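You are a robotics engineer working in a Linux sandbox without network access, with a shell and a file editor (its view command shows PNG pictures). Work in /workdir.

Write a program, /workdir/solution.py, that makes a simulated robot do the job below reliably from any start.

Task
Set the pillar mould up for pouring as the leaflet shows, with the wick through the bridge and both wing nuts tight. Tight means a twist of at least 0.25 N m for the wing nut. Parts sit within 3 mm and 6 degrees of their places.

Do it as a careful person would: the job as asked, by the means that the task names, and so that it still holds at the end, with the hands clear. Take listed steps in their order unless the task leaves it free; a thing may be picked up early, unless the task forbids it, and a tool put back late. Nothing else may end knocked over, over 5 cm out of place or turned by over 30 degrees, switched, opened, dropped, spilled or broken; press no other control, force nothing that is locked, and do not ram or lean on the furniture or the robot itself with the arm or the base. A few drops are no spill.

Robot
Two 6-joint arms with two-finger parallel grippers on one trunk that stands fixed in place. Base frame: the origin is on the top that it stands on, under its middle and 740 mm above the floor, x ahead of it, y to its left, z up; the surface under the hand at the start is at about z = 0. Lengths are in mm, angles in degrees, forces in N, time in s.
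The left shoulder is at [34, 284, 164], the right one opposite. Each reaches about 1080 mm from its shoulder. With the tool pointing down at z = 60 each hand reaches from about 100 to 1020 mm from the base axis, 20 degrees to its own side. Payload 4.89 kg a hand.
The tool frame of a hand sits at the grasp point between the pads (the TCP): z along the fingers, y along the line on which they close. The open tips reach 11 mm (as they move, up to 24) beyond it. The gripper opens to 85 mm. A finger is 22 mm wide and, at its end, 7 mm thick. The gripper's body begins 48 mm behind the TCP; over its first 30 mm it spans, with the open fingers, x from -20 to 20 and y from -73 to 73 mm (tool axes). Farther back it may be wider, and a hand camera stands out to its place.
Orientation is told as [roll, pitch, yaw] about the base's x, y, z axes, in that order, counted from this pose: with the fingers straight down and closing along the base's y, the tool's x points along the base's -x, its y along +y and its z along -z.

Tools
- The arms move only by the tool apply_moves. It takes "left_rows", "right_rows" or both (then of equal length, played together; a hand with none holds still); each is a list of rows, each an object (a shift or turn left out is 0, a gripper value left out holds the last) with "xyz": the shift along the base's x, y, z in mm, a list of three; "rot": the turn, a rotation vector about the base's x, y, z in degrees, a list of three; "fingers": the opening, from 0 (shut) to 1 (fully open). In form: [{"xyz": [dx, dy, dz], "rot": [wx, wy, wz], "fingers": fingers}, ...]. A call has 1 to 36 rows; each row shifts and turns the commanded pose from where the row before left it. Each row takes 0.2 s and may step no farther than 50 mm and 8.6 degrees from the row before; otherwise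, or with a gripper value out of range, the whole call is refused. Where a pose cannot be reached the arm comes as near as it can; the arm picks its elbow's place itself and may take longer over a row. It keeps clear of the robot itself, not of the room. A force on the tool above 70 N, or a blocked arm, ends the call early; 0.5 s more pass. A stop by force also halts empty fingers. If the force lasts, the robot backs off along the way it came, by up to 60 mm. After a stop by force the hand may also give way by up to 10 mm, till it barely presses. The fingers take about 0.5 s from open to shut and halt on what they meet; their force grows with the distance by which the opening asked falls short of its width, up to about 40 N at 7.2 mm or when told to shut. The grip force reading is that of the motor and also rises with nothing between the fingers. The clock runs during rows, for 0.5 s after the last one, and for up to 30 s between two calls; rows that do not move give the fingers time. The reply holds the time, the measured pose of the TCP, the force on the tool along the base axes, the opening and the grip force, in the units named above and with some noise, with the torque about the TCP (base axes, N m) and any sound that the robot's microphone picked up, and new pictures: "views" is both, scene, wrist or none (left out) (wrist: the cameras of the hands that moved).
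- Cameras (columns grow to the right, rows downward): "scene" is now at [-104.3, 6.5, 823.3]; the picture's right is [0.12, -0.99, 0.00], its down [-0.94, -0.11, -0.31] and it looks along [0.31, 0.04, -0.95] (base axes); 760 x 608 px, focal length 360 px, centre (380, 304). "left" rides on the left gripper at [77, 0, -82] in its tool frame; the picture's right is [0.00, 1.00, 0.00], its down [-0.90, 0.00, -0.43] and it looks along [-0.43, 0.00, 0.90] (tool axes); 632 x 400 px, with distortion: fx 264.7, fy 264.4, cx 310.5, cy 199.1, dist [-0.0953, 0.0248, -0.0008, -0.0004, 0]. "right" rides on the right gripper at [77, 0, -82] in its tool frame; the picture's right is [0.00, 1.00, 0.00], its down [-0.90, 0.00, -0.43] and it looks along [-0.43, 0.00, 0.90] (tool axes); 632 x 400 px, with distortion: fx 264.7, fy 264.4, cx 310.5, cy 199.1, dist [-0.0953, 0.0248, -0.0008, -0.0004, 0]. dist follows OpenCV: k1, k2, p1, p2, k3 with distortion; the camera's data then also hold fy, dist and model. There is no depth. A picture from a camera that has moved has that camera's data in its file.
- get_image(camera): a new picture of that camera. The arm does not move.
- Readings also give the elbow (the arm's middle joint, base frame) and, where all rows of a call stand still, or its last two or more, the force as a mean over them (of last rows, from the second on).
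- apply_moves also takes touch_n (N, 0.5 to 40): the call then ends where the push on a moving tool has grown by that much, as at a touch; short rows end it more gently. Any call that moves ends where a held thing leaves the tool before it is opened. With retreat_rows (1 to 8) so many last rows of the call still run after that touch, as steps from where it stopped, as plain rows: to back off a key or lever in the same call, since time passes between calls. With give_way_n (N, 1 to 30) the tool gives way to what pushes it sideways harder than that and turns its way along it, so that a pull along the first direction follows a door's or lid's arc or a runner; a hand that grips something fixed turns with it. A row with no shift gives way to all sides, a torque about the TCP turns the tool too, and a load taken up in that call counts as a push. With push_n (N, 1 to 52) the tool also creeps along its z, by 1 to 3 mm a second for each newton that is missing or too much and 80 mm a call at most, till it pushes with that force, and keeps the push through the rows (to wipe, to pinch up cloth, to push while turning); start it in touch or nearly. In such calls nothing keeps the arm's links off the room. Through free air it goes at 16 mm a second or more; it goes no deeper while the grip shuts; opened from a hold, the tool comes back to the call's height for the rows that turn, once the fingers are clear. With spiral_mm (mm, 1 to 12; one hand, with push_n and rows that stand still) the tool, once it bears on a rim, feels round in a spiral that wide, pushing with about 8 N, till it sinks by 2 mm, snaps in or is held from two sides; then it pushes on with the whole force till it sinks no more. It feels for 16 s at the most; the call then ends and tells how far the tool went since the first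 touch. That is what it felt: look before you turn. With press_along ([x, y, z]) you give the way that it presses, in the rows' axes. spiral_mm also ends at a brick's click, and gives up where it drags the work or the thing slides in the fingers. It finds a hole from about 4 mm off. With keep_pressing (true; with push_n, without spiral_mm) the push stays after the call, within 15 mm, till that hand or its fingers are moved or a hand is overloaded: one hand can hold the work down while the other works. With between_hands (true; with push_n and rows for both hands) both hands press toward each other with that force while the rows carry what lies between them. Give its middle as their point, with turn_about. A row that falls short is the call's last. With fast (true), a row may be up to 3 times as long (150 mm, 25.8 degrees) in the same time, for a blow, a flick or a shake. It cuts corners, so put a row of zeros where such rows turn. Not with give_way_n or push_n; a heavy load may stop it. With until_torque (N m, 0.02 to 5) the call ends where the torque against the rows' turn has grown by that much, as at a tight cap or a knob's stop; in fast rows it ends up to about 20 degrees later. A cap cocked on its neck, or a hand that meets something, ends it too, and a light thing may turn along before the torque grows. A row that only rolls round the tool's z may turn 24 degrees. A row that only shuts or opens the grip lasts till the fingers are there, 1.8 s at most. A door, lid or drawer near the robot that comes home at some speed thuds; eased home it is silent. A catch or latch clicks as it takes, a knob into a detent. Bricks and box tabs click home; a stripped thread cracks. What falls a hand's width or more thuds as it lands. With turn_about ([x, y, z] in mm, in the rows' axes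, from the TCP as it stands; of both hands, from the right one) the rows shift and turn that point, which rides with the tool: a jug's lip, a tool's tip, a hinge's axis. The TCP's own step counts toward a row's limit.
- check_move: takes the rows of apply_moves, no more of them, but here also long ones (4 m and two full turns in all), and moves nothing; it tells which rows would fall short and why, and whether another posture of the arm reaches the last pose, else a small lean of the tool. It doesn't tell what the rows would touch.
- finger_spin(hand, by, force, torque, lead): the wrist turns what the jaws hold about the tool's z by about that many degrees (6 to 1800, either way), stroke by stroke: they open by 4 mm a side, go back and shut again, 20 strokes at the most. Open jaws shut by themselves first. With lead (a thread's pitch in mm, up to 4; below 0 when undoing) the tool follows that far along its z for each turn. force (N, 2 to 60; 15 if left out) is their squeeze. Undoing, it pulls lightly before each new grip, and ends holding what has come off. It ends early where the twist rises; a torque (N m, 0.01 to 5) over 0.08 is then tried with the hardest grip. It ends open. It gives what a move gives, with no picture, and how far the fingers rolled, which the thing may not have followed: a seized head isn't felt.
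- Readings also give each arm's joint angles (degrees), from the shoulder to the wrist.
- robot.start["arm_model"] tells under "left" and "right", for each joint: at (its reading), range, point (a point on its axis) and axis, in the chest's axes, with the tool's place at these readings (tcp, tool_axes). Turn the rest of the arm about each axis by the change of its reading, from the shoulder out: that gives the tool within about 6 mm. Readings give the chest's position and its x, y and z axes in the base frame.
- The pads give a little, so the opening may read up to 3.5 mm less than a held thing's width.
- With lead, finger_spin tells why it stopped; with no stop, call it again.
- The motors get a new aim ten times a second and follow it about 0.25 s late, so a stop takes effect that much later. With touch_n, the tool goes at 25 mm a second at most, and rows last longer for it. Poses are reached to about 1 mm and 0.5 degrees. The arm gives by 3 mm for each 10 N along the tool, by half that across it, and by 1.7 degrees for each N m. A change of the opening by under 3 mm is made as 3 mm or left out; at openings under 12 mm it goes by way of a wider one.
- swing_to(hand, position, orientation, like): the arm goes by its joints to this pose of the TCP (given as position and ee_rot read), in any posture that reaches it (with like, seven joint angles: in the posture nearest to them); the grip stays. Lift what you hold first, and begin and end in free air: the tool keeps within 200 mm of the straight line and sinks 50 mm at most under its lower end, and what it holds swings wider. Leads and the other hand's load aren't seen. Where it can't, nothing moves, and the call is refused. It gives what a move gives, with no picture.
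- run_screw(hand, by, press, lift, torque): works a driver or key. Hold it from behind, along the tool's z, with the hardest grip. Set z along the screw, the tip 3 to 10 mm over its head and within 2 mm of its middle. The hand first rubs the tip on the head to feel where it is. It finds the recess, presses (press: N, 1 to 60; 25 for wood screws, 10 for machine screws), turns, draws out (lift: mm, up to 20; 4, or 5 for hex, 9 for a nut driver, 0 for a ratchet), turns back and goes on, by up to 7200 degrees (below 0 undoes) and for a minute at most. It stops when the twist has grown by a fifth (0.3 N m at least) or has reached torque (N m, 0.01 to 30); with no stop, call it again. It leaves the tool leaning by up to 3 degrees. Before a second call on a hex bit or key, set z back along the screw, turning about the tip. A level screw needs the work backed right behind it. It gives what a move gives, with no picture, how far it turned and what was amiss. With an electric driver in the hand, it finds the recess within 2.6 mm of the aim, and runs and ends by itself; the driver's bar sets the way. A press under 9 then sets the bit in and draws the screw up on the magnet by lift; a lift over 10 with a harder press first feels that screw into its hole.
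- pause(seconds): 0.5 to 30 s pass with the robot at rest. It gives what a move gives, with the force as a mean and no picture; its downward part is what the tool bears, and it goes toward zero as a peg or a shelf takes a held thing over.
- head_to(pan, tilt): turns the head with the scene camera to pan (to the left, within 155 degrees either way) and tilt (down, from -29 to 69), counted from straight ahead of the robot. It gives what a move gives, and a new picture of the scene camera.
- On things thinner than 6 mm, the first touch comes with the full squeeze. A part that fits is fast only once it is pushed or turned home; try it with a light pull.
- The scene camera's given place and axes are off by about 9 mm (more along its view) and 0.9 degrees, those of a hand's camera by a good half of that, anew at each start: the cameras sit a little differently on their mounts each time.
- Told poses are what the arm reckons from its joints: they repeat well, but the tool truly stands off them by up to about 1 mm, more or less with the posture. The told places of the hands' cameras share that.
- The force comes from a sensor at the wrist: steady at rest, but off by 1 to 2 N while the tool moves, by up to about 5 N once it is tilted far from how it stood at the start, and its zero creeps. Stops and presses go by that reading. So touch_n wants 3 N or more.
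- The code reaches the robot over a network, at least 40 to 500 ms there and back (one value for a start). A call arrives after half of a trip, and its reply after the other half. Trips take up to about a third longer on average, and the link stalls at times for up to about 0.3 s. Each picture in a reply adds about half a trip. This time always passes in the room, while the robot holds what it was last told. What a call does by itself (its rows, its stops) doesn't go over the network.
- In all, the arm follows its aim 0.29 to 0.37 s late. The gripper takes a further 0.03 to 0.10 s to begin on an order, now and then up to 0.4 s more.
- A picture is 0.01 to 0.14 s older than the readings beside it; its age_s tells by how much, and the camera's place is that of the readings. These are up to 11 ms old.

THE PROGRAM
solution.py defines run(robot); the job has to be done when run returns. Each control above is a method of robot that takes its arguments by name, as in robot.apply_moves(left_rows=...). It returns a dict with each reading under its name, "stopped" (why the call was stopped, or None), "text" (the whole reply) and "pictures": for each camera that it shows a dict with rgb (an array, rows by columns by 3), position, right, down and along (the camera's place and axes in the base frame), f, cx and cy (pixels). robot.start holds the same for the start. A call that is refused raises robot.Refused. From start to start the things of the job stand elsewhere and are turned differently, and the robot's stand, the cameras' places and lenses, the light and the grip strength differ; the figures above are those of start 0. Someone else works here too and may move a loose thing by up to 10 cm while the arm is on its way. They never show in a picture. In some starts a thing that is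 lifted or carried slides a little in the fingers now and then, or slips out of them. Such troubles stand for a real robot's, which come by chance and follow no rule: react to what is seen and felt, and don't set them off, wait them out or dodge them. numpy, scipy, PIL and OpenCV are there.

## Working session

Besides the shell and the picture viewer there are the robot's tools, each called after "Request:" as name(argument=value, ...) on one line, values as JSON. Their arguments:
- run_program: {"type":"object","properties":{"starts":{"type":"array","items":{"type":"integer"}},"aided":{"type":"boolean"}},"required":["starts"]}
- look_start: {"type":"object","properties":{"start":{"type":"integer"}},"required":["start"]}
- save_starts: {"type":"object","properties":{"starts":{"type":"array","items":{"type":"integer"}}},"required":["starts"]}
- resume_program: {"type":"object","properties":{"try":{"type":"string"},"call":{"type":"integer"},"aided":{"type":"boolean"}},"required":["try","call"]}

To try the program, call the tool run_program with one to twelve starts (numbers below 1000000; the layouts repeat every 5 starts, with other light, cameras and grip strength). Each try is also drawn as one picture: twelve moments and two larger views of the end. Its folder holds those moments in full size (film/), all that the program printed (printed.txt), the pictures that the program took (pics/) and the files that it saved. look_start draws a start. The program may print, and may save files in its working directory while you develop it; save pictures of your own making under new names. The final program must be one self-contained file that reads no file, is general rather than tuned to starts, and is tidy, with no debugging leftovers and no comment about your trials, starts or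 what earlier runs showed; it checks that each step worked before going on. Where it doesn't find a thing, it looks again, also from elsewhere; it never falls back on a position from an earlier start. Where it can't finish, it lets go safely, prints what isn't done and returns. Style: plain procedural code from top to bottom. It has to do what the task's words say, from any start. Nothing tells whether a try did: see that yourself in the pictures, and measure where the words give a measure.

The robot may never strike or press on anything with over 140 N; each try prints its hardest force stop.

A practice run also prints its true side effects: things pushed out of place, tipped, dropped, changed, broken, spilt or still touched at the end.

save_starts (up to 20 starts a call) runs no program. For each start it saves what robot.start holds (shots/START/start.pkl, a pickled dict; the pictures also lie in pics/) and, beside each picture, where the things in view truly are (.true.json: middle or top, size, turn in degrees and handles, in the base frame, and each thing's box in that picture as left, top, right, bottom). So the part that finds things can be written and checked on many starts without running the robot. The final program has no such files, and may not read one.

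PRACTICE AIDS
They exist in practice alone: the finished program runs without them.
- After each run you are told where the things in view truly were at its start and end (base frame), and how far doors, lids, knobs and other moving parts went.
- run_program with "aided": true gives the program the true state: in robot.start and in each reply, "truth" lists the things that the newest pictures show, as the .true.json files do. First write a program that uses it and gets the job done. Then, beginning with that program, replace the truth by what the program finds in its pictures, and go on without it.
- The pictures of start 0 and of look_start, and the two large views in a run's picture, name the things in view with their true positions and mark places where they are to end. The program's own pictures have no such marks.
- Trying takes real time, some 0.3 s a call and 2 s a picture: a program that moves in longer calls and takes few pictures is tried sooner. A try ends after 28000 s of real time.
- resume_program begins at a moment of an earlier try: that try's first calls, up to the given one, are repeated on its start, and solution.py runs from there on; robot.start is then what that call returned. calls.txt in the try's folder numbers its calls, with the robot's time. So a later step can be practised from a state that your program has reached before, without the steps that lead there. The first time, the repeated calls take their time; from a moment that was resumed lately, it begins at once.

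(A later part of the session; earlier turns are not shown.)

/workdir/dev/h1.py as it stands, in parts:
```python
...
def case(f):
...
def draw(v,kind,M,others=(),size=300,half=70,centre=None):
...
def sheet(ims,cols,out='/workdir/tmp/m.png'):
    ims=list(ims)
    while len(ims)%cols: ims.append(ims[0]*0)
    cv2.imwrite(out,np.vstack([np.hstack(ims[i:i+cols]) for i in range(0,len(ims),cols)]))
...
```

```bash
cd /workdir/runs; for s in 111 122 123 124 125; do echo "#### $s"; grep -E "=====|INJECT|TROUBLE|ANY|TURN|DRAG|CHANGES|FAILED|PLAN" 052_start$s/log.txt | cut -c1-210 | awk '{print}' | head -70; done
```

```text
#### 111
===== seal
   PLAN seal yaw 120 lean [0. 0. 0.] gap 17
INJECT seal row 39 57 foot [134.    6.7  47. ]
TROUBLE ( seal: dropped on purpose
   CHANGES [] [([136.0, 8.0, 22.0], 28)]
   CHANGES [(1049, [140.0, 8.0])] [([136.0, 8.0, 22.0], 28)]
   ANY seal at [139.5   8.3] q 0.77 [135.9   8.3  22.1] tilt 28 xz -0.47 [([136.0, 8.0, 22.0], 28)]
TROUBLE ( seal: it lies tilted by 28 degrees; setting it right
   TURN ([138.0, 9.0, 41.0], -166, 5) ([122.0, -60.0, 41.0], 164, 5)
   CHANGES [] [([120.0, -59.0, 11.0], 0)]
   CHANGES [(1253, [121.0, -61.0])] [([120.0, -59.0, 11.0], 0)]
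   PLAN seal yaw -105 lean [0. 0. 0.] gap 12
===== wick
   PLAN wick yaw 90 lean [0. 0. 0.] gap 32
===== shell
   PLAN shell yaw 72 lean [0. 0. 0.] gap 43
INJECT shell row 16 24 foot [236.9  85.7  29.5]
TROUBLE ( shell: dropped on purpose
   CHANGES [(2959, [252.0, 106.0]), (233, [327.0, 219.0])] [([267.0, 267.0, 57.0], 0), ([250.0, 93.0, 45.0], 0)]
   CHANGES [(1949, [252.0, 97.0]), (27, [265.0, 287.0])] [([267.0, 267.0, 57.0], 0), ([250.0, 93.0, 45.0], 0)]
   ANY shell at [327.  218.9] q 0.11 [338.2 229.7  24.5] tilt 94 xz -0.99 [([267.0, 267.0, 57.0], 0), ([250.0, 93.0, 45.0], 0)]
   PLAN shell yaw 70 lean [0. 0. 0.] gap 124
===== shell
   PLAN shell yaw 123 lean [0. 0. 0.] gap 11
INJECT shell row 46 51 foot [134.6   7.5  30.2]
TROUBLE ( shell: dropped on purpose
   CHANGES [(1469, [123.0, 7.0]), (2016, [247.0, 92.0])] [([213.0, 14.0, 62.0], 0), ([127.0, 3.0, 45.0], 0)]
   CHANGES [(1134, [123.0, -1.0]), (56, [-84.0, -3.0]), (1679, [251.0, 90.0])] [([213.0, 14.0, 62.0], 0), ([127.0, 3.0, 45.0], 0)]
   ANY shell at [246.7  92. ] q 0.23 [262.2  90.2  18.1] tilt 94 xz 1.00 [([213.0, 14.0, 62.0], 0), ([127.0, 3.0, 45.0], 0)]
TROUBLE ( shell: it lies tilted by 0 degrees; setting it right
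   TURN ([135.0, 8.0, 55.0], -150, 15) ([110.0, -0.0, 55.0], 180, 15)
   CHANGES [(2360, [111.0, 10.0]), (1969, [246.0, 92.0])] [([213.0, 14.0, 62.0], 0), ([100.0, 1.0, 45.0], 0)]
   CHANGES [(2323, [99.0, 2.0]), (21, [-42.0, -3.0]), (22, [207.0, 9.0]), (1648, [251.0, 90.0])] [([213.0, 14.0, 62.0], 0), ([100.0, 1.0, 45.0], 0)]
   ANY shell at [245.8  92. ] q 0.16 [240.4  86.4  52.6] tilt 20 xz 0.34 [([213.0, 14.0, 62.0], 0), ([100.0, 1.0, 45.0], 0)]
   ANY shell at [207.4   9.2] q 0.23 [247.2  48.3  55.8] tilt 17 xz -0.24 [([213.0, 14.0, 62.0], 0), ([100.0, 1.0, 45.0], 0)]
   PLAN shell yaw -59 lean [0. 0. 0.] gap 58
TROUBLE ( shell: it is not where it was seen
   CHANGES [(2349, [111.0, 10.0]), (2012, [246.0, 92.0])] [([213.0, 14.0, 62.0], 0), ([100.0, 1.0, 45.0], 0)]
   CHANGES [(2200, [99.0, 3.0]), (1632, [252.0, 90.0])] [([213.0, 14.0, 62.0], 0), ([100.0, 1.0, 45.0], 0)]
   ANY shell at [246.1  92.5] q 0.20 [264.1  88.1  22.2] tilt 94 xz 0.99 [([213.0, 14.0, 62.0], 0), ([100.0, 1.0, 45.0], 0)]
TROUBLE ( shell: it was not found standing anywhere
   CHANGES [(2440, [110.0, 10.0]), (2006, [245.0, 92.0])] [([213.0, 14.0, 62.0], 0), ([100.0, 1.0, 45.0], 0)]
   CHANGES [(2290, [99.0, 2.0]), (26, [-144.0, -3.0]), (20, [7.0, -3.0]), (1654, [252.0, 90.0])] [([213.0, 14.0, 62.0], 0), ([100.0, 1.0, 45.0], 0)]
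TROUBLE ( shell: it lies tilted by 0 degrees; setting it right
   TURN ([111.0, 0.0, 49.0], -1, 5) ([110.0, -0.0, 49.0], -1, 5)
TROUBLE ( shell: the fingers did not get hold of it where it lies
   CHANGES [(2236, [112.0, 10.0]), (2020, [246.0, 92.0])] [([213.0, 14.0, 62.0], 0), ([100.0, 1.0, 45.0], 0)]
   CHANGES [(2216, [99.0, 3.0]), (21, [-144.0, -3.0]), (1648, [252.0, 89.0])] [([213.0, 14.0, 62.0], 0), ([100.0, 1.0, 45.0], 0)]
TROUBLE ( shell: it lies tilted by 0 degrees; setting it right
   TURN ([110.0, 1.0, 49.0], -1, 5) ([110.0, -20.0, 49.0], -1, 5)
TROUBLE ( shell: the fingers did not get hold of it where it lies
   CHANGES [(2386, [110.0, 11.0]), (1991, [245.0, 92.0])] [([213.0, 14.0, 62.0], 0), ([100.0, 2.0, 45.0], 0)]
   CHANGES [(2297, [98.0, 3.0]), (1666, [251.0, 90.0])] [([213.0, 14.0, 62.0], 0), ([100.0, 2.0, 45.0], 0)]
TROUBLE ( shell: it lies tilted by 0 degrees; setting it right
   TURN ([110.0, 1.0, 49.0], -1, 5) ([110.0, -20.0, 49.0], -1, 5)
TROUBLE ( shell: the fingers did not get hold of it where it lies
   CHANGES [(2328, [110.0, 12.0]), (2003, [246.0, 92.0])] [([213.0, 14.0, 62.0], 0), ([100.0, 2.0, 45.0], 0)]
   CHANGES [(2223, [99.0, 4.0]), (1679, [251.0, 89.0])] [([213.0, 14.0, 62.0], 0), ([100.0, 2.0, 45.0], 0)]
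TROUBLE ( shell: it lies tilted by 0 degrees; setting it right
   TURN ([110.0, 2.0, 49.0], -1, 5) ([110.0, -20.0, 49.0], -1, 5)
TROUBLE ( shell: the fingers did not get hold of it where it lies
   CHANGES [(2315, [110.0, 12.0]), (1988, [246.0, 92.0])] [([213.0, 14.0, 62.0], 0), ([99.0, 3.0, 45.0], 0)]
   CHANGES [(2274, [98.0, 4.0]), (1672, [251.0, 89.0])] [([213.0, 14.0, 62.0], 0), ([99.0, 3.0, 45.0], 0)]
TROUBLE ( shell: it lies tilted by 0 degrees; setting it right
   TURN ([110.0, 2.0, 49.0], -1, 5) ([110.0, -0.0, 49.0], -1, 5)
TROUBLE ( shell: the fingers did not get hold of it where it lies
   CHANGES [(2266, [110.0, 13.0]), (1967, [245.0, 92.0]), (21, [523.0, 222.0])] [([213.0, 14.0, 62.0], 0), ([99.0, 4.0, 45.0], 0)]
   CHANGES [(2192, [98.0, 5.0]), (1645, [251.0, 90.0])] [([213.0, 14.0, 62.0], 0), ([99.0, 4.0, 45.0], 0)]
TROUBLE ( shell: it lies tilted by 0 degrees; setting it right
   TURN ([109.0, 4.0, 49.0], 0, 5) ([110.0, -0.0, 49.0], 0, 5)
#### 122
===== seal
   PLAN seal yaw 60 lean [0. 0. 0.] gap 14
===== wick
   PLAN wick yaw 90 lean [0. 0. 0.] gap 32
===== shell
   PLAN shell yaw 98 lean [0. 0. 0.] gap 43
INJECT shell row 4 16 foot [198.5 153.2  27.2]
TROUBLE ( shell: dropped on purpose
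   CHANGES [(4067, [148.0, 143.0]), (146, [276.0, 226.0])] [([183.0, 287.0, 57.0], 0), ([146.0, 150.0, 20.0], 90)]
   CHANGES [(839, [177.0, 142.0]), (770, [121.0, 135.0])] [([183.0, 287.0, 57.0], 0), ([146.0, 150.0, 20.0], 90)]
   ANY shell at [148.5 143.2] q 0.38 [146.1 149.7  19.2] tilt 91 xz 0.98 [([183.0, 287.0, 57.0], 0), ([146.0, 150.0, 20.0], 90)]
TROUBLE ( shell: it lies tilted by 91 degrees; setting it right
   TURN none
   DRAG None
   ANY shell at [275.6 225.9] q 0.11 [294.  231.8  36.8] tilt 90 xz -1.00 [([183.0, 287.0, 57.0], 0), ([146.0, 150.0, 20.0], 90)]
   PLAN shell yaw 97 lean [0. 0. 0.] gap 90
===== shell
TROUBLE ( shell: it was not found standing anywhere
   PLAN shell yaw -164 lean [0. 0. 0.] gap 58
TROUBLE ( shell: it is not where it was seen
   CHANGES [] [([162.0, 26.0, 62.0], 0), ([146.0, 150.0, 20.0], 90)]
   CHANGES [] [([162.0, 26.0, 62.0], 0), ([146.0, 150.0, 20.0], 90)]
TROUBLE ( shell: it was not found standing anywhere
   CHANGES [] [([162.0, 26.0, 62.0], 0), ([146.0, 150.0, 20.0], 90)]
   CHANGES [] [([162.0, 26.0, 62.0], 0), ([146.0, 150.0, 20.0], 90)]
TROUBLE ( shell: it was not found standing anywhere
   CHANGES [] [([162.0, 26.0, 62.0], 0), ([146.0, 150.0, 20.0], 90)]
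   CHANGES [(34, [162.0, 36.0]), (23, [-166.0, 1.0])] [([162.0, 26.0, 62.0], 0), ([146.0, 150.0, 20.0], 90)]
   ANY shell at [162.1  36.3] q 0.16 [163.7  25.8  71.8] tilt 4 xz 0.05 [([162.0, 26.0, 62.0], 0), ([146.0, 150.0, 20.0], 90)]
   ANY shell at [-166.5    0.8] q 0.00 [-145.1   -7.5   45. ] tilt 0 xz 0.00 [([162.0, 26.0, 62.0], 0), ([146.0, 150.0, 20.0], 90)]
TROUBLE ( shell: it was not found standing anywhere
   CHANGES [] [([162.0, 26.0, 62.0], 0), ([146.0, 150.0, 20.0], 90)]
   CHANGES [(24, [161.0, 37.0])] [([162.0, 26.0, 62.0], 0), ([146.0, 150.0, 20.0], 90)]
   ANY shell at [160.7  37.5] q 0.13 [146.2  24.8  25.8] tilt 91 xz -0.99 [([162.0, 26.0, 62.0], 0), ([146.0, 150.0, 20.0], 90)]
TROUBLE ( shell: it was not found standing anywhere
   CHANGES [] [([162.0, 26.0, 62.0], 0), ([146.0, 150.0, 20.0], 90)]
   CHANGES [] [([162.0, 26.0, 62.0], 0), ([146.0, 150.0, 20.0], 90)]
   PLAN shell yaw -165 lean [0. 0. 0.] gap 58
TROUBLE ( shell: it is not where it was seen
   CHANGES [] [([162.0, 26.0, 62.0], 0), ([146.0, 150.0, 20.0], 90)]
   CHANGES [] [([162.0, 26.0, 62.0], 0), ([146.0, 150.0, 20.0], 90)]
TROUBLE ( shell: it was not found standing anywhere
   CHANGES [] [([162.0, 26.0, 62.0], 0), ([146.0, 150.0, 20.0], 90)]
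   CHANGES [] [([162.0, 26.0, 62.0], 0), ([146.0, 150.0, 20.0], 90)]
   PLAN shell yaw -4 lean [0. 0. 0.] gap 58
TROUBLE ( shell: it is not where it was seen
   CHANGES [] [([162.0, 26.0, 62.0], 0), ([146.0, 150.0, 20.0], 90)]
   CHANGES [(44, [159.0, 35.0])] [([162.0, 26.0, 62.0], 0), ([146.0, 150.0, 20.0], 90)]
   ANY shell at [159.   34.9] q 0.21 [164.1  29.5  66.7] tilt 7 xz 0.11 [([162.0, 26.0, 62.0], 0), ([146.0, 150.0, 20.0], 90)]
TROUBLE ( shell: it was not found standing anywhere
FAILED shell
TROUBLE ( Stopped: the shell could not be mounted. Not done: shell, band, collar, bridge, nut, nut
#### 123
===== seal
   PLAN seal yaw 90 lean [0. 0. 0.] gap 11
===== wick
   PLAN wick yaw 90 lean [0. 0. 0.] gap 32
===== shell
   PLAN shell yaw 81 lean [0. 0. 0.] gap 43
INJECT shell row 2 18 foot [228.4 194.   27.4]
TROUBLE ( shell: dropped on purpose
   CHANGES [(370, [261.0, 193.0])] [([258.0, 287.0, 57.0], 0), ([242.0, 191.0, 57.0], 0)]
   CHANGES [(428, [255.0, 231.0])] [([258.0, 287.0, 57.0], 0), ([242.0, 191.0, 57.0], 0)]
   PLAN shell yaw 85 lean [0. 0. 0.] gap 53
===== shell
   PLAN shell yaw 78 lean [0. 0. 0.] gap 119
INJECT shell row 45 50 foot [106.7  59.   29.7]
TROUBLE ( shell: dropped on purpose
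   CHANGES [(2202, [51.0, 96.0]), (340, [280.0, 336.0])] [([43.0, 67.0, 14.0], 90), ([166.0, 19.0, 62.0], 0)]
   CHANGES [(1636, [62.0, 65.0])] [([43.0, 67.0, 14.0], 90), ([166.0, 19.0, 62.0], 0)]
   ANY shell at [50.7 96.2] q 0.23 [32.8 98.3 20.7] tilt 85 xz 0.99 [([43.0, 67.0, 14.0], 90), ([166.0, 19.0, 62.0], 0)]
   ANY shell at [280.1 336.2] q 0.15 [283.4 325.3  20.3] tilt 90 xz 0.97 [([43.0, 67.0, 14.0], 90), ([166.0, 19.0, 62.0], 0)]
TROUBLE ( shell: it was not found standing anywhere
   CHANGES [(2115, [52.0, 97.0]), (351, [280.0, 336.0])] [([43.0, 67.0, 14.0], 90), ([166.0, 19.0, 62.0], 0)]
   CHANGES [(1648, [62.0, 66.0])] [([43.0, 67.0, 14.0], 90), ([166.0, 19.0, 62.0], 0)]
   ANY shell at [51.6 96.8] q 0.22 [37.  95.8 17.9] tilt 84 xz 1.00 [([43.0, 67.0, 14.0], 90), ([166.0, 19.0, 62.0], 0)]
   ANY shell at [279.9 336.1] q 0.15 [282.4 325.4  21.6] tilt 91 xz 0.99 [([43.0, 67.0, 14.0], 90), ([166.0, 19.0, 62.0], 0)]
TROUBLE ( shell: it was not found standing anywhere
   CHANGES [(2160, [51.0, 97.0]), (351, [280.0, 336.0])] [([43.0, 67.0, 14.0], 90), ([166.0, 19.0, 62.0], 0)]
   CHANGES [(1631, [62.0, 65.0])] [([43.0, 67.0, 14.0], 90), ([166.0, 19.0, 62.0], 0)]
   ANY shell at [51.2 96.6] q 0.24 [32.8 98.2 20.7] tilt 85 xz 0.99 [([43.0, 67.0, 14.0], 90), ([166.0, 19.0, 62.0], 0)]
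   ANY shell at [280.3 335.8] q 0.16 [281.1 325.8  21.2] tilt 91 xz 1.00 [([43.0, 67.0, 14.0], 90), ([166.0, 19.0, 62.0], 0)]
TROUBLE ( shell: it was not found standing anywhere
   CHANGES [(2225, [51.0, 96.0]), (361, [280.0, 336.0])] [([43.0, 67.0, 14.0], 90), ([166.0, 19.0, 62.0], 0)]
   CHANGES [(1647, [62.0, 66.0])] [([43.0, 67.0, 14.0], 90), ([166.0, 19.0, 62.0], 0)]
   ANY shell at [50.9 96. ] q 0.25 [34.5 97.3 18.6] tilt 85 xz 1.00 [([43.0, 67.0, 14.0], 90), ([166.0, 19.0, 62.0], 0)]
   ANY shell at [280.4 335.8] q 0.15 [282.5 325.5  22. ] tilt 91 xz 0.99 [([43.0, 67.0, 14.0], 90), ([166.0, 19.0, 62.0], 0)]
TROUBLE ( shell: it was not found standing anywhere
   CHANGES [(2145, [51.0, 97.0]), (355, [280.0, 336.0])] [([43.0, 67.0, 14.0], 90), ([166.0, 19.0, 62.0], 0)]
   CHANGES [(1641, [62.0, 66.0])] [([43.0, 67.0, 14.0], 90), ([166.0, 19.0, 62.0], 0)]
   ANY shell at [51.  96.7] q 0.24 [36.8 92.6 17.6] tilt 89 xz 0.99 [([43.0, 67.0, 14.0], 90), ([166.0, 19.0, 62.0], 0)]
   ANY shell at [280.2 335.9] q 0.14 [280.2 327.9  21.7] tilt 90 xz 0.99 [([43.0, 67.0, 14.0], 90), ([166.0, 19.0, 62.0], 0)]
   PLAN shell yaw -81 lean [0. 0. 0.] gap 58
TROUBLE ( shell: it is not where it was seen
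   CHANGES [(2257, [50.0, 96.0]), (346, [280.0, 336.0])] [([43.0, 67.0, 14.0], 90), ([166.0, 19.0, 62.0], 0)]
   CHANGES [(1658, [62.0, 65.0]), (27, [269.0, 318.0])] [([43.0, 67.0, 14.0], 90), ([166.0, 19.0, 62.0], 0)]
   ANY shell at [49.8 95.9] q 0.23 [32.7 98.2 20.5] tilt 85 xz 0.99 [([43.0, 67.0, 14.0], 90), ([166.0, 19.0, 62.0], 0)]
   ANY shell at [280.3 336.1] q 0.16 [283.3 325.3  21.6] tilt 91 xz 0.97 [([43.0, 67.0, 14.0], 90), ([166.0, 19.0, 62.0], 0)]
TROUBLE ( shell: it was not found standing anywhere
   CHANGES [(2229, [52.0, 96.0]), (366, [280.0, 336.0])] [([43.0, 67.0, 14.0], 90), ([166.0, 19.0, 62.0], 0)]
   CHANGES [(1624, [62.0, 66.0]), (31, [269.0, 320.0])] [([43.0, 67.0, 14.0], 90), ([166.0, 19.0, 62.0], 0)]
   ANY shell at [51.7 96.3] q 0.21 [31.8 98.5 22.8] tilt 84 xz 0.98 [([43.0, 67.0, 14.0], 90), ([166.0, 19.0, 62.0], 0)]
   ANY shell at [280.1 335.9] q 0.13 [277.4 334.4  21. ] tilt 87 xz 0.98 [([43.0, 67.0, 14.0], 90), ([166.0, 19.0, 62.0], 0)]
   PLAN shell yaw -81 lean [0. 0. 0.] gap 58
TROUBLE ( shell: it is not where it was seen
   CHANGES [(2215, [51.0, 97.0]), (350, [280.0, 336.0])] [([43.0, 67.0, 14.0], 90), ([166.0, 19.0, 62.0], 0)]
   CHANGES [(1666, [62.0, 66.0])] [([43.0, 67.0, 14.0], 90), ([166.0, 19.0, 62.0], 0)]
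   ANY shell at [51.1 96.6] q 0.20 [31.2 99.5 25.1] tilt 84 xz 0.96 [([43.0, 67.0, 14.0], 90), ([166.0, 19.0, 62.0], 0)]
   ANY shell at [280.2 336. ] q 0.16 [282.4 325.5  21.2] tilt 91 xz 0.99 [([43.0, 67.0, 14.0], 90), ([166.0, 19.0, 62.0], 0)]
TROUBLE ( shell: it was not found standing anywhere
   CHANGES [(2189, [51.0, 96.0]), (354, [280.0, 336.0])] [([43.0, 67.0, 14.0], 90), ([166.0, 19.0, 62.0], 0)]
   CHANGES [(1637, [62.0, 66.0])] [([43.0, 67.0, 14.0], 90), ([166.0, 19.0, 62.0], 0)]
   ANY shell at [51.2 96.5] q 0.24 [33.4 98.1 19.6] tilt 85 xz 0.99 [([43.0, 67.0, 14.0], 90), ([166.0, 19.0, 62.0], 0)]
   ANY shell at [280.1 336. ] q 0.15 [282.2 327.5  21.6] tilt 90 xz 0.95 [([43.0, 67.0, 14.0], 90), ([166.0, 19.0, 62.0], 0)]
TROUBLE ( shell: it was not found standing anywhere
FAILED shell
TROUBLE ( Stopped: the shell could not be mounted. Not done: shell, band, collar, bridge, nut, nut
#### 124
===== seal
   PLAN seal yaw 90 lean [0. 0. 0.] gap 12
===== wick
   PLAN wick yaw 90 lean [0. 0. 0.] gap 20
===== shell
   PLAN shell yaw 78 lean [0. 0. 0.] gap 43
INJECT shell row 7 18 foot [212.4 124.   27.6]
TROUBLE ( shell: dropped on purpose
   CHANGES [(4359, [276.0, 111.0]), (505, [310.0, 222.0])] [([246.0, 277.0, 57.0], 0), ([283.0, 109.0, 14.0], 90)]
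   CHANGES [(2392, [273.0, 91.0]), (20, [246.0, 291.0])] [([246.0, 277.0, 57.0], 0), ([283.0, 109.0, 14.0], 90)]
   ANY shell at [276.4 110.6] q 0.74 [283.1 108.3  13.8] tilt 90 xz -0.99 [([246.0, 277.0, 57.0], 0), ([283.0, 109.0, 14.0], 90)]
TROUBLE ( shell: it lies tilted by 90 degrees; setting it right
   TURN ([279.0, 108.0, 32.0], -10, 5) ([243.0, 77.0, 32.0], 140, 5)
   CHANGES [(2973, [239.0, 105.0]), (558, [311.0, 222.0])] [([246.0, 277.0, 57.0], 0), ([237.0, 80.0, 14.0], 90)]
   CHANGES [(2576, [234.0, 62.0])] [([246.0, 277.0, 57.0], 0), ([237.0, 80.0, 14.0], 90)]
   ANY shell at [239.1 104.7] q 0.41 [237.2  79.1  14.7] tilt 89 xz -0.99 [([246.0, 277.0, 57.0], 0), ([237.0, 80.0, 14.0], 90)]
TROUBLE ( shell: it lies tilted by 89 degrees; setting it right
   TURN ([238.0, 80.0, 31.0], 140, 35) ([269.0, -33.0, 45.0], 50, -54)
   CHANGES [(634, [311.0, 222.0])] [([246.0, 277.0, 57.0], 0), ([276.0, -21.0, 45.0], 0)]
   CHANGES [(3058, [284.0, -22.0]), (25, [298.0, 206.0])] [([246.0, 277.0, 57.0], 0), ([276.0, -21.0, 45.0], 0)]
   ANY shell at [311.1 222.4] q 0.15 [306.2 205.4  46.8] tilt 24 xz -0.40 [([246.0, 277.0, 57.0], 0), ([276.0, -21.0, 45.0], 0)]
   PLAN shell yaw 76 lean [0. 0. 0.] gap 112
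===== shell
   PLAN shell yaw 149 lean [0. 0. 0.] gap 58
INJECT shell row 38 64 foot [254.9 -50.2  28.8]
TROUBLE ( shell: dropped on purpose
   CHANGES [(2907, [265.0, -32.0]), (28, [395.0, 117.0])] [([156.0, 19.0, 62.0], 0), ([242.0, -56.0, 45.0], 0)]
   CHANGES [(3644, [266.0, -37.0])] [([156.0, 19.0, 62.0], 0), ([242.0, -56.0, 45.0], 0)]
   ANY shell at [395.4 117.3] q 0.09 [360.4 106.3  77.2] tilt 22 xz -0.36 [([156.0, 19.0, 62.0], 0), ([242.0, -56.0, 45.0], 0)]
   PLAN shell yaw 116 lean [0. 0. 0.] gap 33
===== band
   PLAN band yaw -120 lean [ 0.  0. -0.] gap 19
===== collar
   PLAN collar yaw -90 lean [0. 0. 0.] gap 14
INJECT collar row 17 48 foot [ 280.2 -189.6   28.5]
TROUBLE ( collar: dropped on purpose
   CHANGES [(917, [279.0, -188.0])] [([280.0, -190.0, 11.0], 0)]
   CHANGES [(381, [268.0, -180.0])] [([280.0, -190.0, 11.0], 0)]
   PLAN collar yaw -135 lean [ 0.  0. -0.] gap 20
===== bridge
   PLAN bridge yaw -74 lean [0. 0. 0.] gap 37
INJECT bridge row 13 29 foot [242.2 -42.2  27.6]
TROUBLE ( bridge: dropped on purpose
   CHANGES [(830, [235.0, -98.0])] [([243.0, -43.0, 4.0], 0)]
   CHANGES [(1478, [239.0, -27.0]), (22, [138.0, -32.0])] [([243.0, -43.0, 4.0], 0)]
   ANY bridge at [138.3 -31.9] q 0.20 [128.  -86.9  20.9] tilt 37 xz 0.05 [([243.0, -43.0, 4.0], 0)]
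   PLAN bridge yaw -94 lean [0. 0. 0.] gap 12
===== nut
   PLAN nut yaw -74 lean [0. 0. 0.] gap 42
INJECT nut row 27 48 foot [  79.3 -145.7   27.1]
TROUBLE ( nut: dropped on purpose
   CHANGES [(272, [80.0, -146.0])] [([80.0, -147.0, 22.0], 0), ([46.0, -260.0, 22.0], 0)]
   CHANGES [(121, [79.0, -148.0])] [([80.0, -147.0, 22.0], 0), ([46.0, -260.0, 22.0], 0)]
TROUBLE ( nut: there is no clear way to take it
   CHANGES [(274, [80.0, -146.0])] [([80.0, -147.0, 22.0], 0), ([46.0, -260.0, 22.0], 0)]
   CHANGES [(114, [79.0, -148.0])] [([80.0, -147.0, 22.0], 0), ([46.0, -260.0, 22.0], 0)]
TROUBLE ( nut: there is no clear way to take it
   CHANGES [(271, [80.0, -146.0])] [([80.0, -147.0, 22.0], 0), ([46.0, -260.0, 22.0], 0)]
   CHANGES [(115, [79.0, -148.0])] [([80.0, -147.0, 22.0], 0), ([46.0, -260.0, 22.0], 0)]
TROUBLE ( nut: it lies tilted by 0 degrees; setting it right
   TURN ([80.0, -147.0, 38.0], -59, 5) ([91.0, -158.0, 38.0], -59, 5)
   CHANGES [(254, [89.0, -156.0])] [([89.0, -156.0, 22.0], 0), ([46.0, -260.0, 22.0], 0)]
   CHANGES [(102, [88.0, -158.0])] [([89.0, -156.0, 22.0], 0), ([46.0, -260.0, 22.0], 0)]
TROUBLE ( nut: there is no clear way to take it
   CHANGES [(265, [89.0, -156.0])] [([89.0, -156.0, 22.0], 0), ([46.0, -260.0, 22.0], 0)]
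   CHANGES [(102, [88.0, -158.0])] [([89.0, -156.0, 22.0], 0), ([46.0, -260.0, 22.0], 0)]
TROUBLE ( nut: it lies tilted by 0 degrees; setting it right
   TURN ([88.0, -155.0, 38.0], -60, -5) ([89.0, -156.0, 38.0], -30, -5)
   CHANGES [(263, [91.0, -157.0])] [([91.0, -158.0, 22.0], 0), ([46.0, -260.0, 22.0], 0)]
   CHANGES [(119, [91.0, -159.0])] [([91.0, -158.0, 22.0], 0), ([46.0, -260.0, 22.0], 0)]
#### 125
===== seal
   PLAN seal yaw 150 lean [0. 0. 0.] gap 22
===== wick
   PLAN wick yaw 90 lean [0. 0. 0.] gap 32
===== shell
   PLAN shell yaw 95 lean [0. 0. 0.] gap 43
INJECT shell row 11 17 foot [235.   81.9  29.9]
TROUBLE ( shell: dropped on purpose
   CHANGES [(2169, [256.0, 107.0]), (25, [343.0, 115.0])] [([208.0, 300.0, 57.0], 0), ([246.0, 83.0, 45.0], 0)]
   CHANGES [(1587, [254.0, 89.0]), (29, [222.0, 319.0])] [([208.0, 300.0, 57.0], 0), ([246.0, 83.0, 45.0], 0)]
TROUBLE ( shell: it lies tilted by 0 degrees; setting it right
   TURN ([237.0, 82.0, 49.0], -174, -5) ([275.0, 87.0, 49.0], 126, -5)
TROUBLE ( shell: the fingers did not get hold of it where it lies
   CHANGES [(2104, [255.0, 110.0]), (34, [342.0, 115.0])] [([208.0, 300.0, 57.0], 0), ([246.0, 83.0, 45.0], 0)]
   CHANGES [(23, [317.0, -23.0]), (1505, [254.0, 88.0]), (25, [220.0, 317.0])] [([208.0, 300.0, 57.0], 0), ([246.0, 83.0, 45.0], 0)]
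TROUBLE ( shell: it lies tilted by 0 degrees; setting it right
   TURN ([237.0, 82.0, 49.0], -174, -5) ([275.0, 87.0, 49.0], 126, -5)
TROUBLE ( shell: the fingers did not get hold of it where it lies
   CHANGES [(2160, [255.0, 109.0]), (22, [343.0, 122.0])] [([208.0, 300.0, 57.0], 0), ([246.0, 84.0, 45.0], 0)]
   CHANGES [(1545, [254.0, 89.0]), (28, [337.0, 81.0]), (30, [221.0, 317.0])] [([208.0, 300.0, 57.0], 0), ([246.0, 84.0, 45.0], 0)]
TROUBLE ( shell: it lies tilted by 0 degrees; setting it right
   TURN ([237.0, 83.0, 49.0], -174, -5) ([275.0, 87.0, 49.0], 126, -5)
   CHANGES [(2888, [300.0, 103.0])] [([208.0, 300.0, 57.0], 0), ([280.0, 79.0, 45.0], 0)]
   CHANGES [(2009, [283.0, 80.0]), (55, [354.0, 104.0])] [([208.0, 300.0, 57.0], 0), ([280.0, 79.0, 45.0], 0)]
   ANY shell at [353.6 103.7] q 0.18 [318.2 104.7  48.3] tilt 22 xz -0.37 [([208.0, 300.0, 57.0], 0), ([280.0, 79.0, 45.0], 0)]
   PLAN shell yaw 92 lean [0. 0. 0.] gap 103
===== shell
   PLAN shell yaw 38 lean [0. 0. 0.] gap 31
INJECT shell row 11 42 foot [276.9 119.4  27.4]
TROUBLE ( shell: dropped on purpose
   CHANGES [(1568, [269.0, 101.0]), (47, [354.0, 98.0])] [([201.0, 31.0, 62.0], 0), ([271.0, 108.0, 45.0], 0)]
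   CHANGES [(81, [305.0, -84.0]), (2006, [273.0, 97.0])] [([201.0, 31.0, 62.0], 0), ([271.0, 108.0, 45.0], 0)]
   ANY shell at [304.6 -83.6] q 0.09 [315.3 -78.4  28. ] tilt 94 xz -0.88 [([201.0, 31.0, 62.0], 0), ([271.0, 108.0, 45.0], 0)]
   ANY shell at [353.6  97.6] q 0.14 [315.   97.3  45.9] tilt 4 xz -0.07 [([201.0, 31.0, 62.0], 0), ([271.0, 108.0, 45.0], 0)]
TROUBLE ( shell: it was not found standing anywhere
   CHANGES [(1596, [272.0, 100.0])] [([201.0, 31.0, 62.0], 0), ([271.0, 108.0, 45.0], 0)]
   CHANGES [(2048, [274.0, 96.0])] [([201.0, 31.0, 62.0], 0), ([271.0, 108.0, 45.0], 0)]
   PLAN shell yaw 167 lean [0. 0. 0.] gap 20
===== band
   PLAN band yaw -120 lean [ 0.  0. -0.] gap 17
===== collar
   PLAN collar yaw -45 lean [0. 0. 0.] gap 18
===== bridge
   PLAN bridge yaw -83 lean [0. 0. 0.] gap 66
INJECT bridge row 13 26 foot [117.  -72.9  63.7]
TROUBLE ( bridge: dropped on purpose
   CHANGES [(1252, [122.0, -113.0])] [([118.0, -73.0, 11.0], 6)]
   CHANGES [(1426, [121.0, -59.0])] [([118.0, -73.0, 11.0], 6)]
   PLAN bridge yaw -89 lean [0. 0. 0.] gap 5
TROUBLE ( bridge: it slipped out of the fingers
===== nut
   PLAN nut yaw -83 lean [0. 0. 0.] gap 42
INJECT nut row 18 50 foot [  76.8 -146.6   27.4]
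TROUBLE ( nut: dropped on purpose
   CHANGES [(291, [77.0, -147.0])] [([77.0, -146.0, 22.0], 0), ([41.0, -261.0, 22.0], 0)]
   CHANGES [(145, [76.0, -148.0])] [([77.0, -146.0, 22.0], 0), ([41.0, -261.0, 22.0], 0)]
TROUBLE ( nut: there is no clear way to take it
   CHANGES [(286, [76.0, -146.0])] [([77.0, -146.0, 22.0], 0), ([41.0, -261.0, 22.0], 0)]
   CHANGES [(140, [76.0, -148.0])] [([77.0, -146.0, 22.0], 0), ([41.0, -261.0, 22.0], 0)]
TROUBLE ( nut: there is no clear way to take it
   CHANGES [(297, [76.0, -147.0])] [([77.0, -146.0, 22.0], 0), ([41.0, -261.0, 22.0], 0)]
   CHANGES [(145, [76.0, -147.0])] [([77.0, -146.0, 22.0], 0), ([41.0, -261.0, 22.0], 0)]
TROUBLE ( nut: it lies tilted by 0 degrees; setting it right
   TURN ([76.0, -148.0, 38.0], 69, -5) ([101.0, -169.0, 38.0], 69, -5)
   CHANGES [(292, [102.0, -168.0])] [([102.0, -168.0, 22.0], 0), ([41.0, -261.0, 22.0], 0)]
   CHANGES [(119, [102.0, -169.0])] [([102.0, -168.0, 22.0], 0), ([41.0, -261.0, 22.0], 0)]
TROUBLE ( nut: there is no clear way to take it
   CHANGES [(290, [102.0, -168.0])] [([102.0, -168.0, 22.0], 0), ([41.0, -261.0, 22.0], 0)]
   CHANGES [(111, [101.0, -171.0])] [([102.0, -168.0, 22.0], 0), ([41.0, -261.0, 22.0], 0)]
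TROUBLE ( nut: it lies tilted by 0 degrees; setting it right
```

```bash
cd /workdir/runs; grep -A9 -m2 "TURN (\[11[01].0, [01].0, 49" 052_start111/log.txt | cut -c1-200 | head -24; grep -B1 -A8 -m1 "TURN (\[237" 052_start125/log.txt | cut -c1-200; grep -B14 -m1 "no clear way" 052_start124/log.txt | cut -c1-200; ls 052_start123 | grep any | head -3
cat > /tmp/v.py <<'E'
exec(open('/workdir/dev/h1.py').read())
import sys
ims=[]
for f in sys.argv[1:]:
    a=case(sorted(glob.glob('/workdir/runs/'+f))[0]); k='fallen '+a['kind']
    for v in a['vs']+[a['patch']]: ims.append(draw(v,k,a['pose'],a['others'],size=280,half=110,centre=a['t']['centre']))
    while len(ims)%5: ims.append(ims[-1]*0)
sheet(ims,5)
E
python /tmp/v.py '052_start123/any_*.pkl' '052_start122/any_*.pkl'
```

```text
   TURN ([111.0, 0.0, 49.0], -1, 5) ([110.0, -0.0, 49.0], -1, 5)
   come_down 27 ok [110.4   0.2  53.7] yaw -1 F [0.8 0.7 0.2] Tz 0.01 w 74.4 
   sink 13 ok [110.5   0.3  40.7] yaw -1 F [0.3 0.3 0.5] Tz 0.00 w 74.4 
   grip 3 ok [110.5   0.3  48.1] yaw -1 F [ 0.5 -0.5  2.6] Tz -0.01 w 62.0 
   grip 3 ok [110.4   0.2  47.2] yaw -1 F [ 0.3  0.4 -0.3] Tz 0.00 w 74.1 
TROUBLE ( shell: the fingers did not get hold of it where it lies
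LOOK 165_shell_seated t 1317.8 [201.9   7.8 199.8] yaw -1 w 74.1
   fit follow_stand stand q 0.82 [201.3   6.7   0. ] moved [ 0.5 -0.9  0. ] [0.  0.  0.1] err [ 0.3 -0.3  0. ] yaw -0 tilt 0
   fit follow_stand stand q 0.81 [201.3   6.7   0. ] moved [ 0.5 -0.9  0. ] [0.  0.  0.1] err [ 0.3 -0.3  0. ] yaw -0 tilt 0
LOOK 166_shell_seated t 1319.5 [201.8   7.8 199.8] yaw 7 w 74.1
--
   TURN ([110.0, 1.0, 49.0], -1, 5) ([110.0, -20.0, 49.0], -1, 5)
   come_down 27 ok [111.1   0.8  53.8] yaw -1 F [ 0.7  0.1 -0.9] Tz 0.00 w 74.1 
   sink 13 ok [110.9   0.9  41.2] yaw -1 F [0.4 0.1 0. ] Tz 0.00 w 74.1 
   grip 3 ok [111.1   1.1  48.6] yaw -1 F [-0.3 -1.2  5.4] Tz -0.01 w 61.7 
   grip 3 ok [111.1   1.1  48.6] yaw -1 F [ 0.6  0.5 -0.5] Tz -0.01 w 74.1 
TROUBLE ( shell: the fingers did not get hold of it where it lies
LOOK 174_shell_seated t 1378.0 [201.3   6.7 199.7] yaw -1 w 74.1
   fit follow_stand stand q 0.82 [201.2   6.7   0. ] moved [0.1 0.2 0. ] [ 0.   0.  -0.1] err [ 0.2 -0.3  0. ] yaw -0 tilt 0
   fit follow_stand stand q 0.82 [201.1   6.7   0. ] moved [0.1 0.2 0. ] [ 0.   0.  -0.1] err [ 0.1 -0.3  0. ] yaw -0 tilt 0
LOOK 175_shell_seated t 1379.6 [200.6   7.1 199.8] yaw 7 w 74.1
TROUBLE ( shell: it lies tilted by 0 degrees; setting it right
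   TURN ([237.0, 82.0, 49.0], -174, -5) ([275.0, 87.0, 49.0], 126, -5)
   come_down 27 ok [237.2  82.   53.5] yaw -174 F [ 0.9 -1.   0. ] Tz 0.00 w 73.9 
   sink 12 stopped in row 12 (right hand): the force on the tool changed by as mu [237.3  82.2  43.2] yaw -174 F [ 0.9 -1.  -0.1] Tz 0.00 w 73.9 
   grip 3 ok [237.4  82.2  50.2] yaw -174 F [-0.4 -1.3  2.2] Tz -0.01 w 58.8 
   grip 3 ok [237.4  82.2  49.1] yaw -174 F [ 0.3 -0.9 -0.3] Tz -0.01 w 74.4 
TROUBLE ( shell: the fingers did not get hold of it where it lies
LOOK 045_shell_seated t 334.5 [188.1  30.3 199.6] yaw -173 w 74.4
   fit follow_stand stand q 0.84 [188.6  30.4   0. ] moved [0.2 0.1 0. ] [0.  0.  0.2] err [0.6 0.4 0. ] yaw 1 tilt 0
   fit follow_stand stand q 0.84 [188.6  30.4   0. ] moved [0.2 0.1 0. ] [0.  0.  0.2] err [0.6 0.4 0. ] yaw 1 tilt 0
   CHANGES [(272, [80.0, -146.0])] [([80.0, -147.0, 22.0], 0), ([46.0, -260.0, 22.0], 0)]
LOOK 186_nut_look_from t 1339.3 [150.   18.9 290.3] yaw -90 w 85.3
   CHANGES [(121, [79.0, -148.0])] [([80.0, -147.0, 22.0], 0), ([46.0, -260.0, 22.0], 0)]
LOOK 187_nut_look_from t 1344.2 [  99.9 -146.3  199.8] yaw -0 w 85.3
LOOK 188_nut_find_dropped t 1346.7 [ 100.4 -106.7  189.4] yaw 50 w 85.3
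LOOK 189_nut_find_dropped t 1349.2 [  89.6 -215.9  200.4] yaw -0 w 85.3
LOOK 190_nut_find_dropped t 1351.5 [ 109.8 -196.   240. ] yaw -45 w 85.3
   fit find nut q 0.70 [  79.2 -146.1   12. ] moved [-0.2 -0.5  0. ] [0.  0.  0.4] err [-0.8  0.9  0. ] yaw 0 tilt 0
   fit find nut q 0.42 [  80.7 -145.8    0. ] moved [0.4 0.5 0. ] [0.  0.  0.8] err [  0.7   1.2 -12. ] yaw 1 tilt 0
LOOK 191_nut_look_from t 1355.0 [ 150.2 -229.9  290.3] yaw -90 w 85.3
   fit find nut q 0.64 [  45.7 -259.9   12. ] moved [ 0.9 -0.1  0. ] [ 0.   0.  -4.3] err [-0.3  0.1  0. ] yaw -0 tilt 0
   fit find nut q 0.49 [  79.5 -146.4   12. ] moved [-0.9  0.4  0. ] [ 0.  0. -0.] err [-0.5  0.6  0. ] yaw -0 tilt 0
   fit find nut q 0.64 [  42.  -263.6    0. ] moved [-0.1 -0.5  0. ] [ 0.   0.  -4.3] err [ -4.   -3.6 -12. ] yaw -0 tilt 0
   fit find nut q 0.56 [  76.9 -146.3    0. ] moved [-0.  -0.3  0. ] [0.  0.  0.3] err [ -3.1   0.7 -12. ] yaw 0 tilt 0
TROUBLE ( nut: there is no clear way to take it
any_072.pkl
any_076.pkl
any_093.pkl
```

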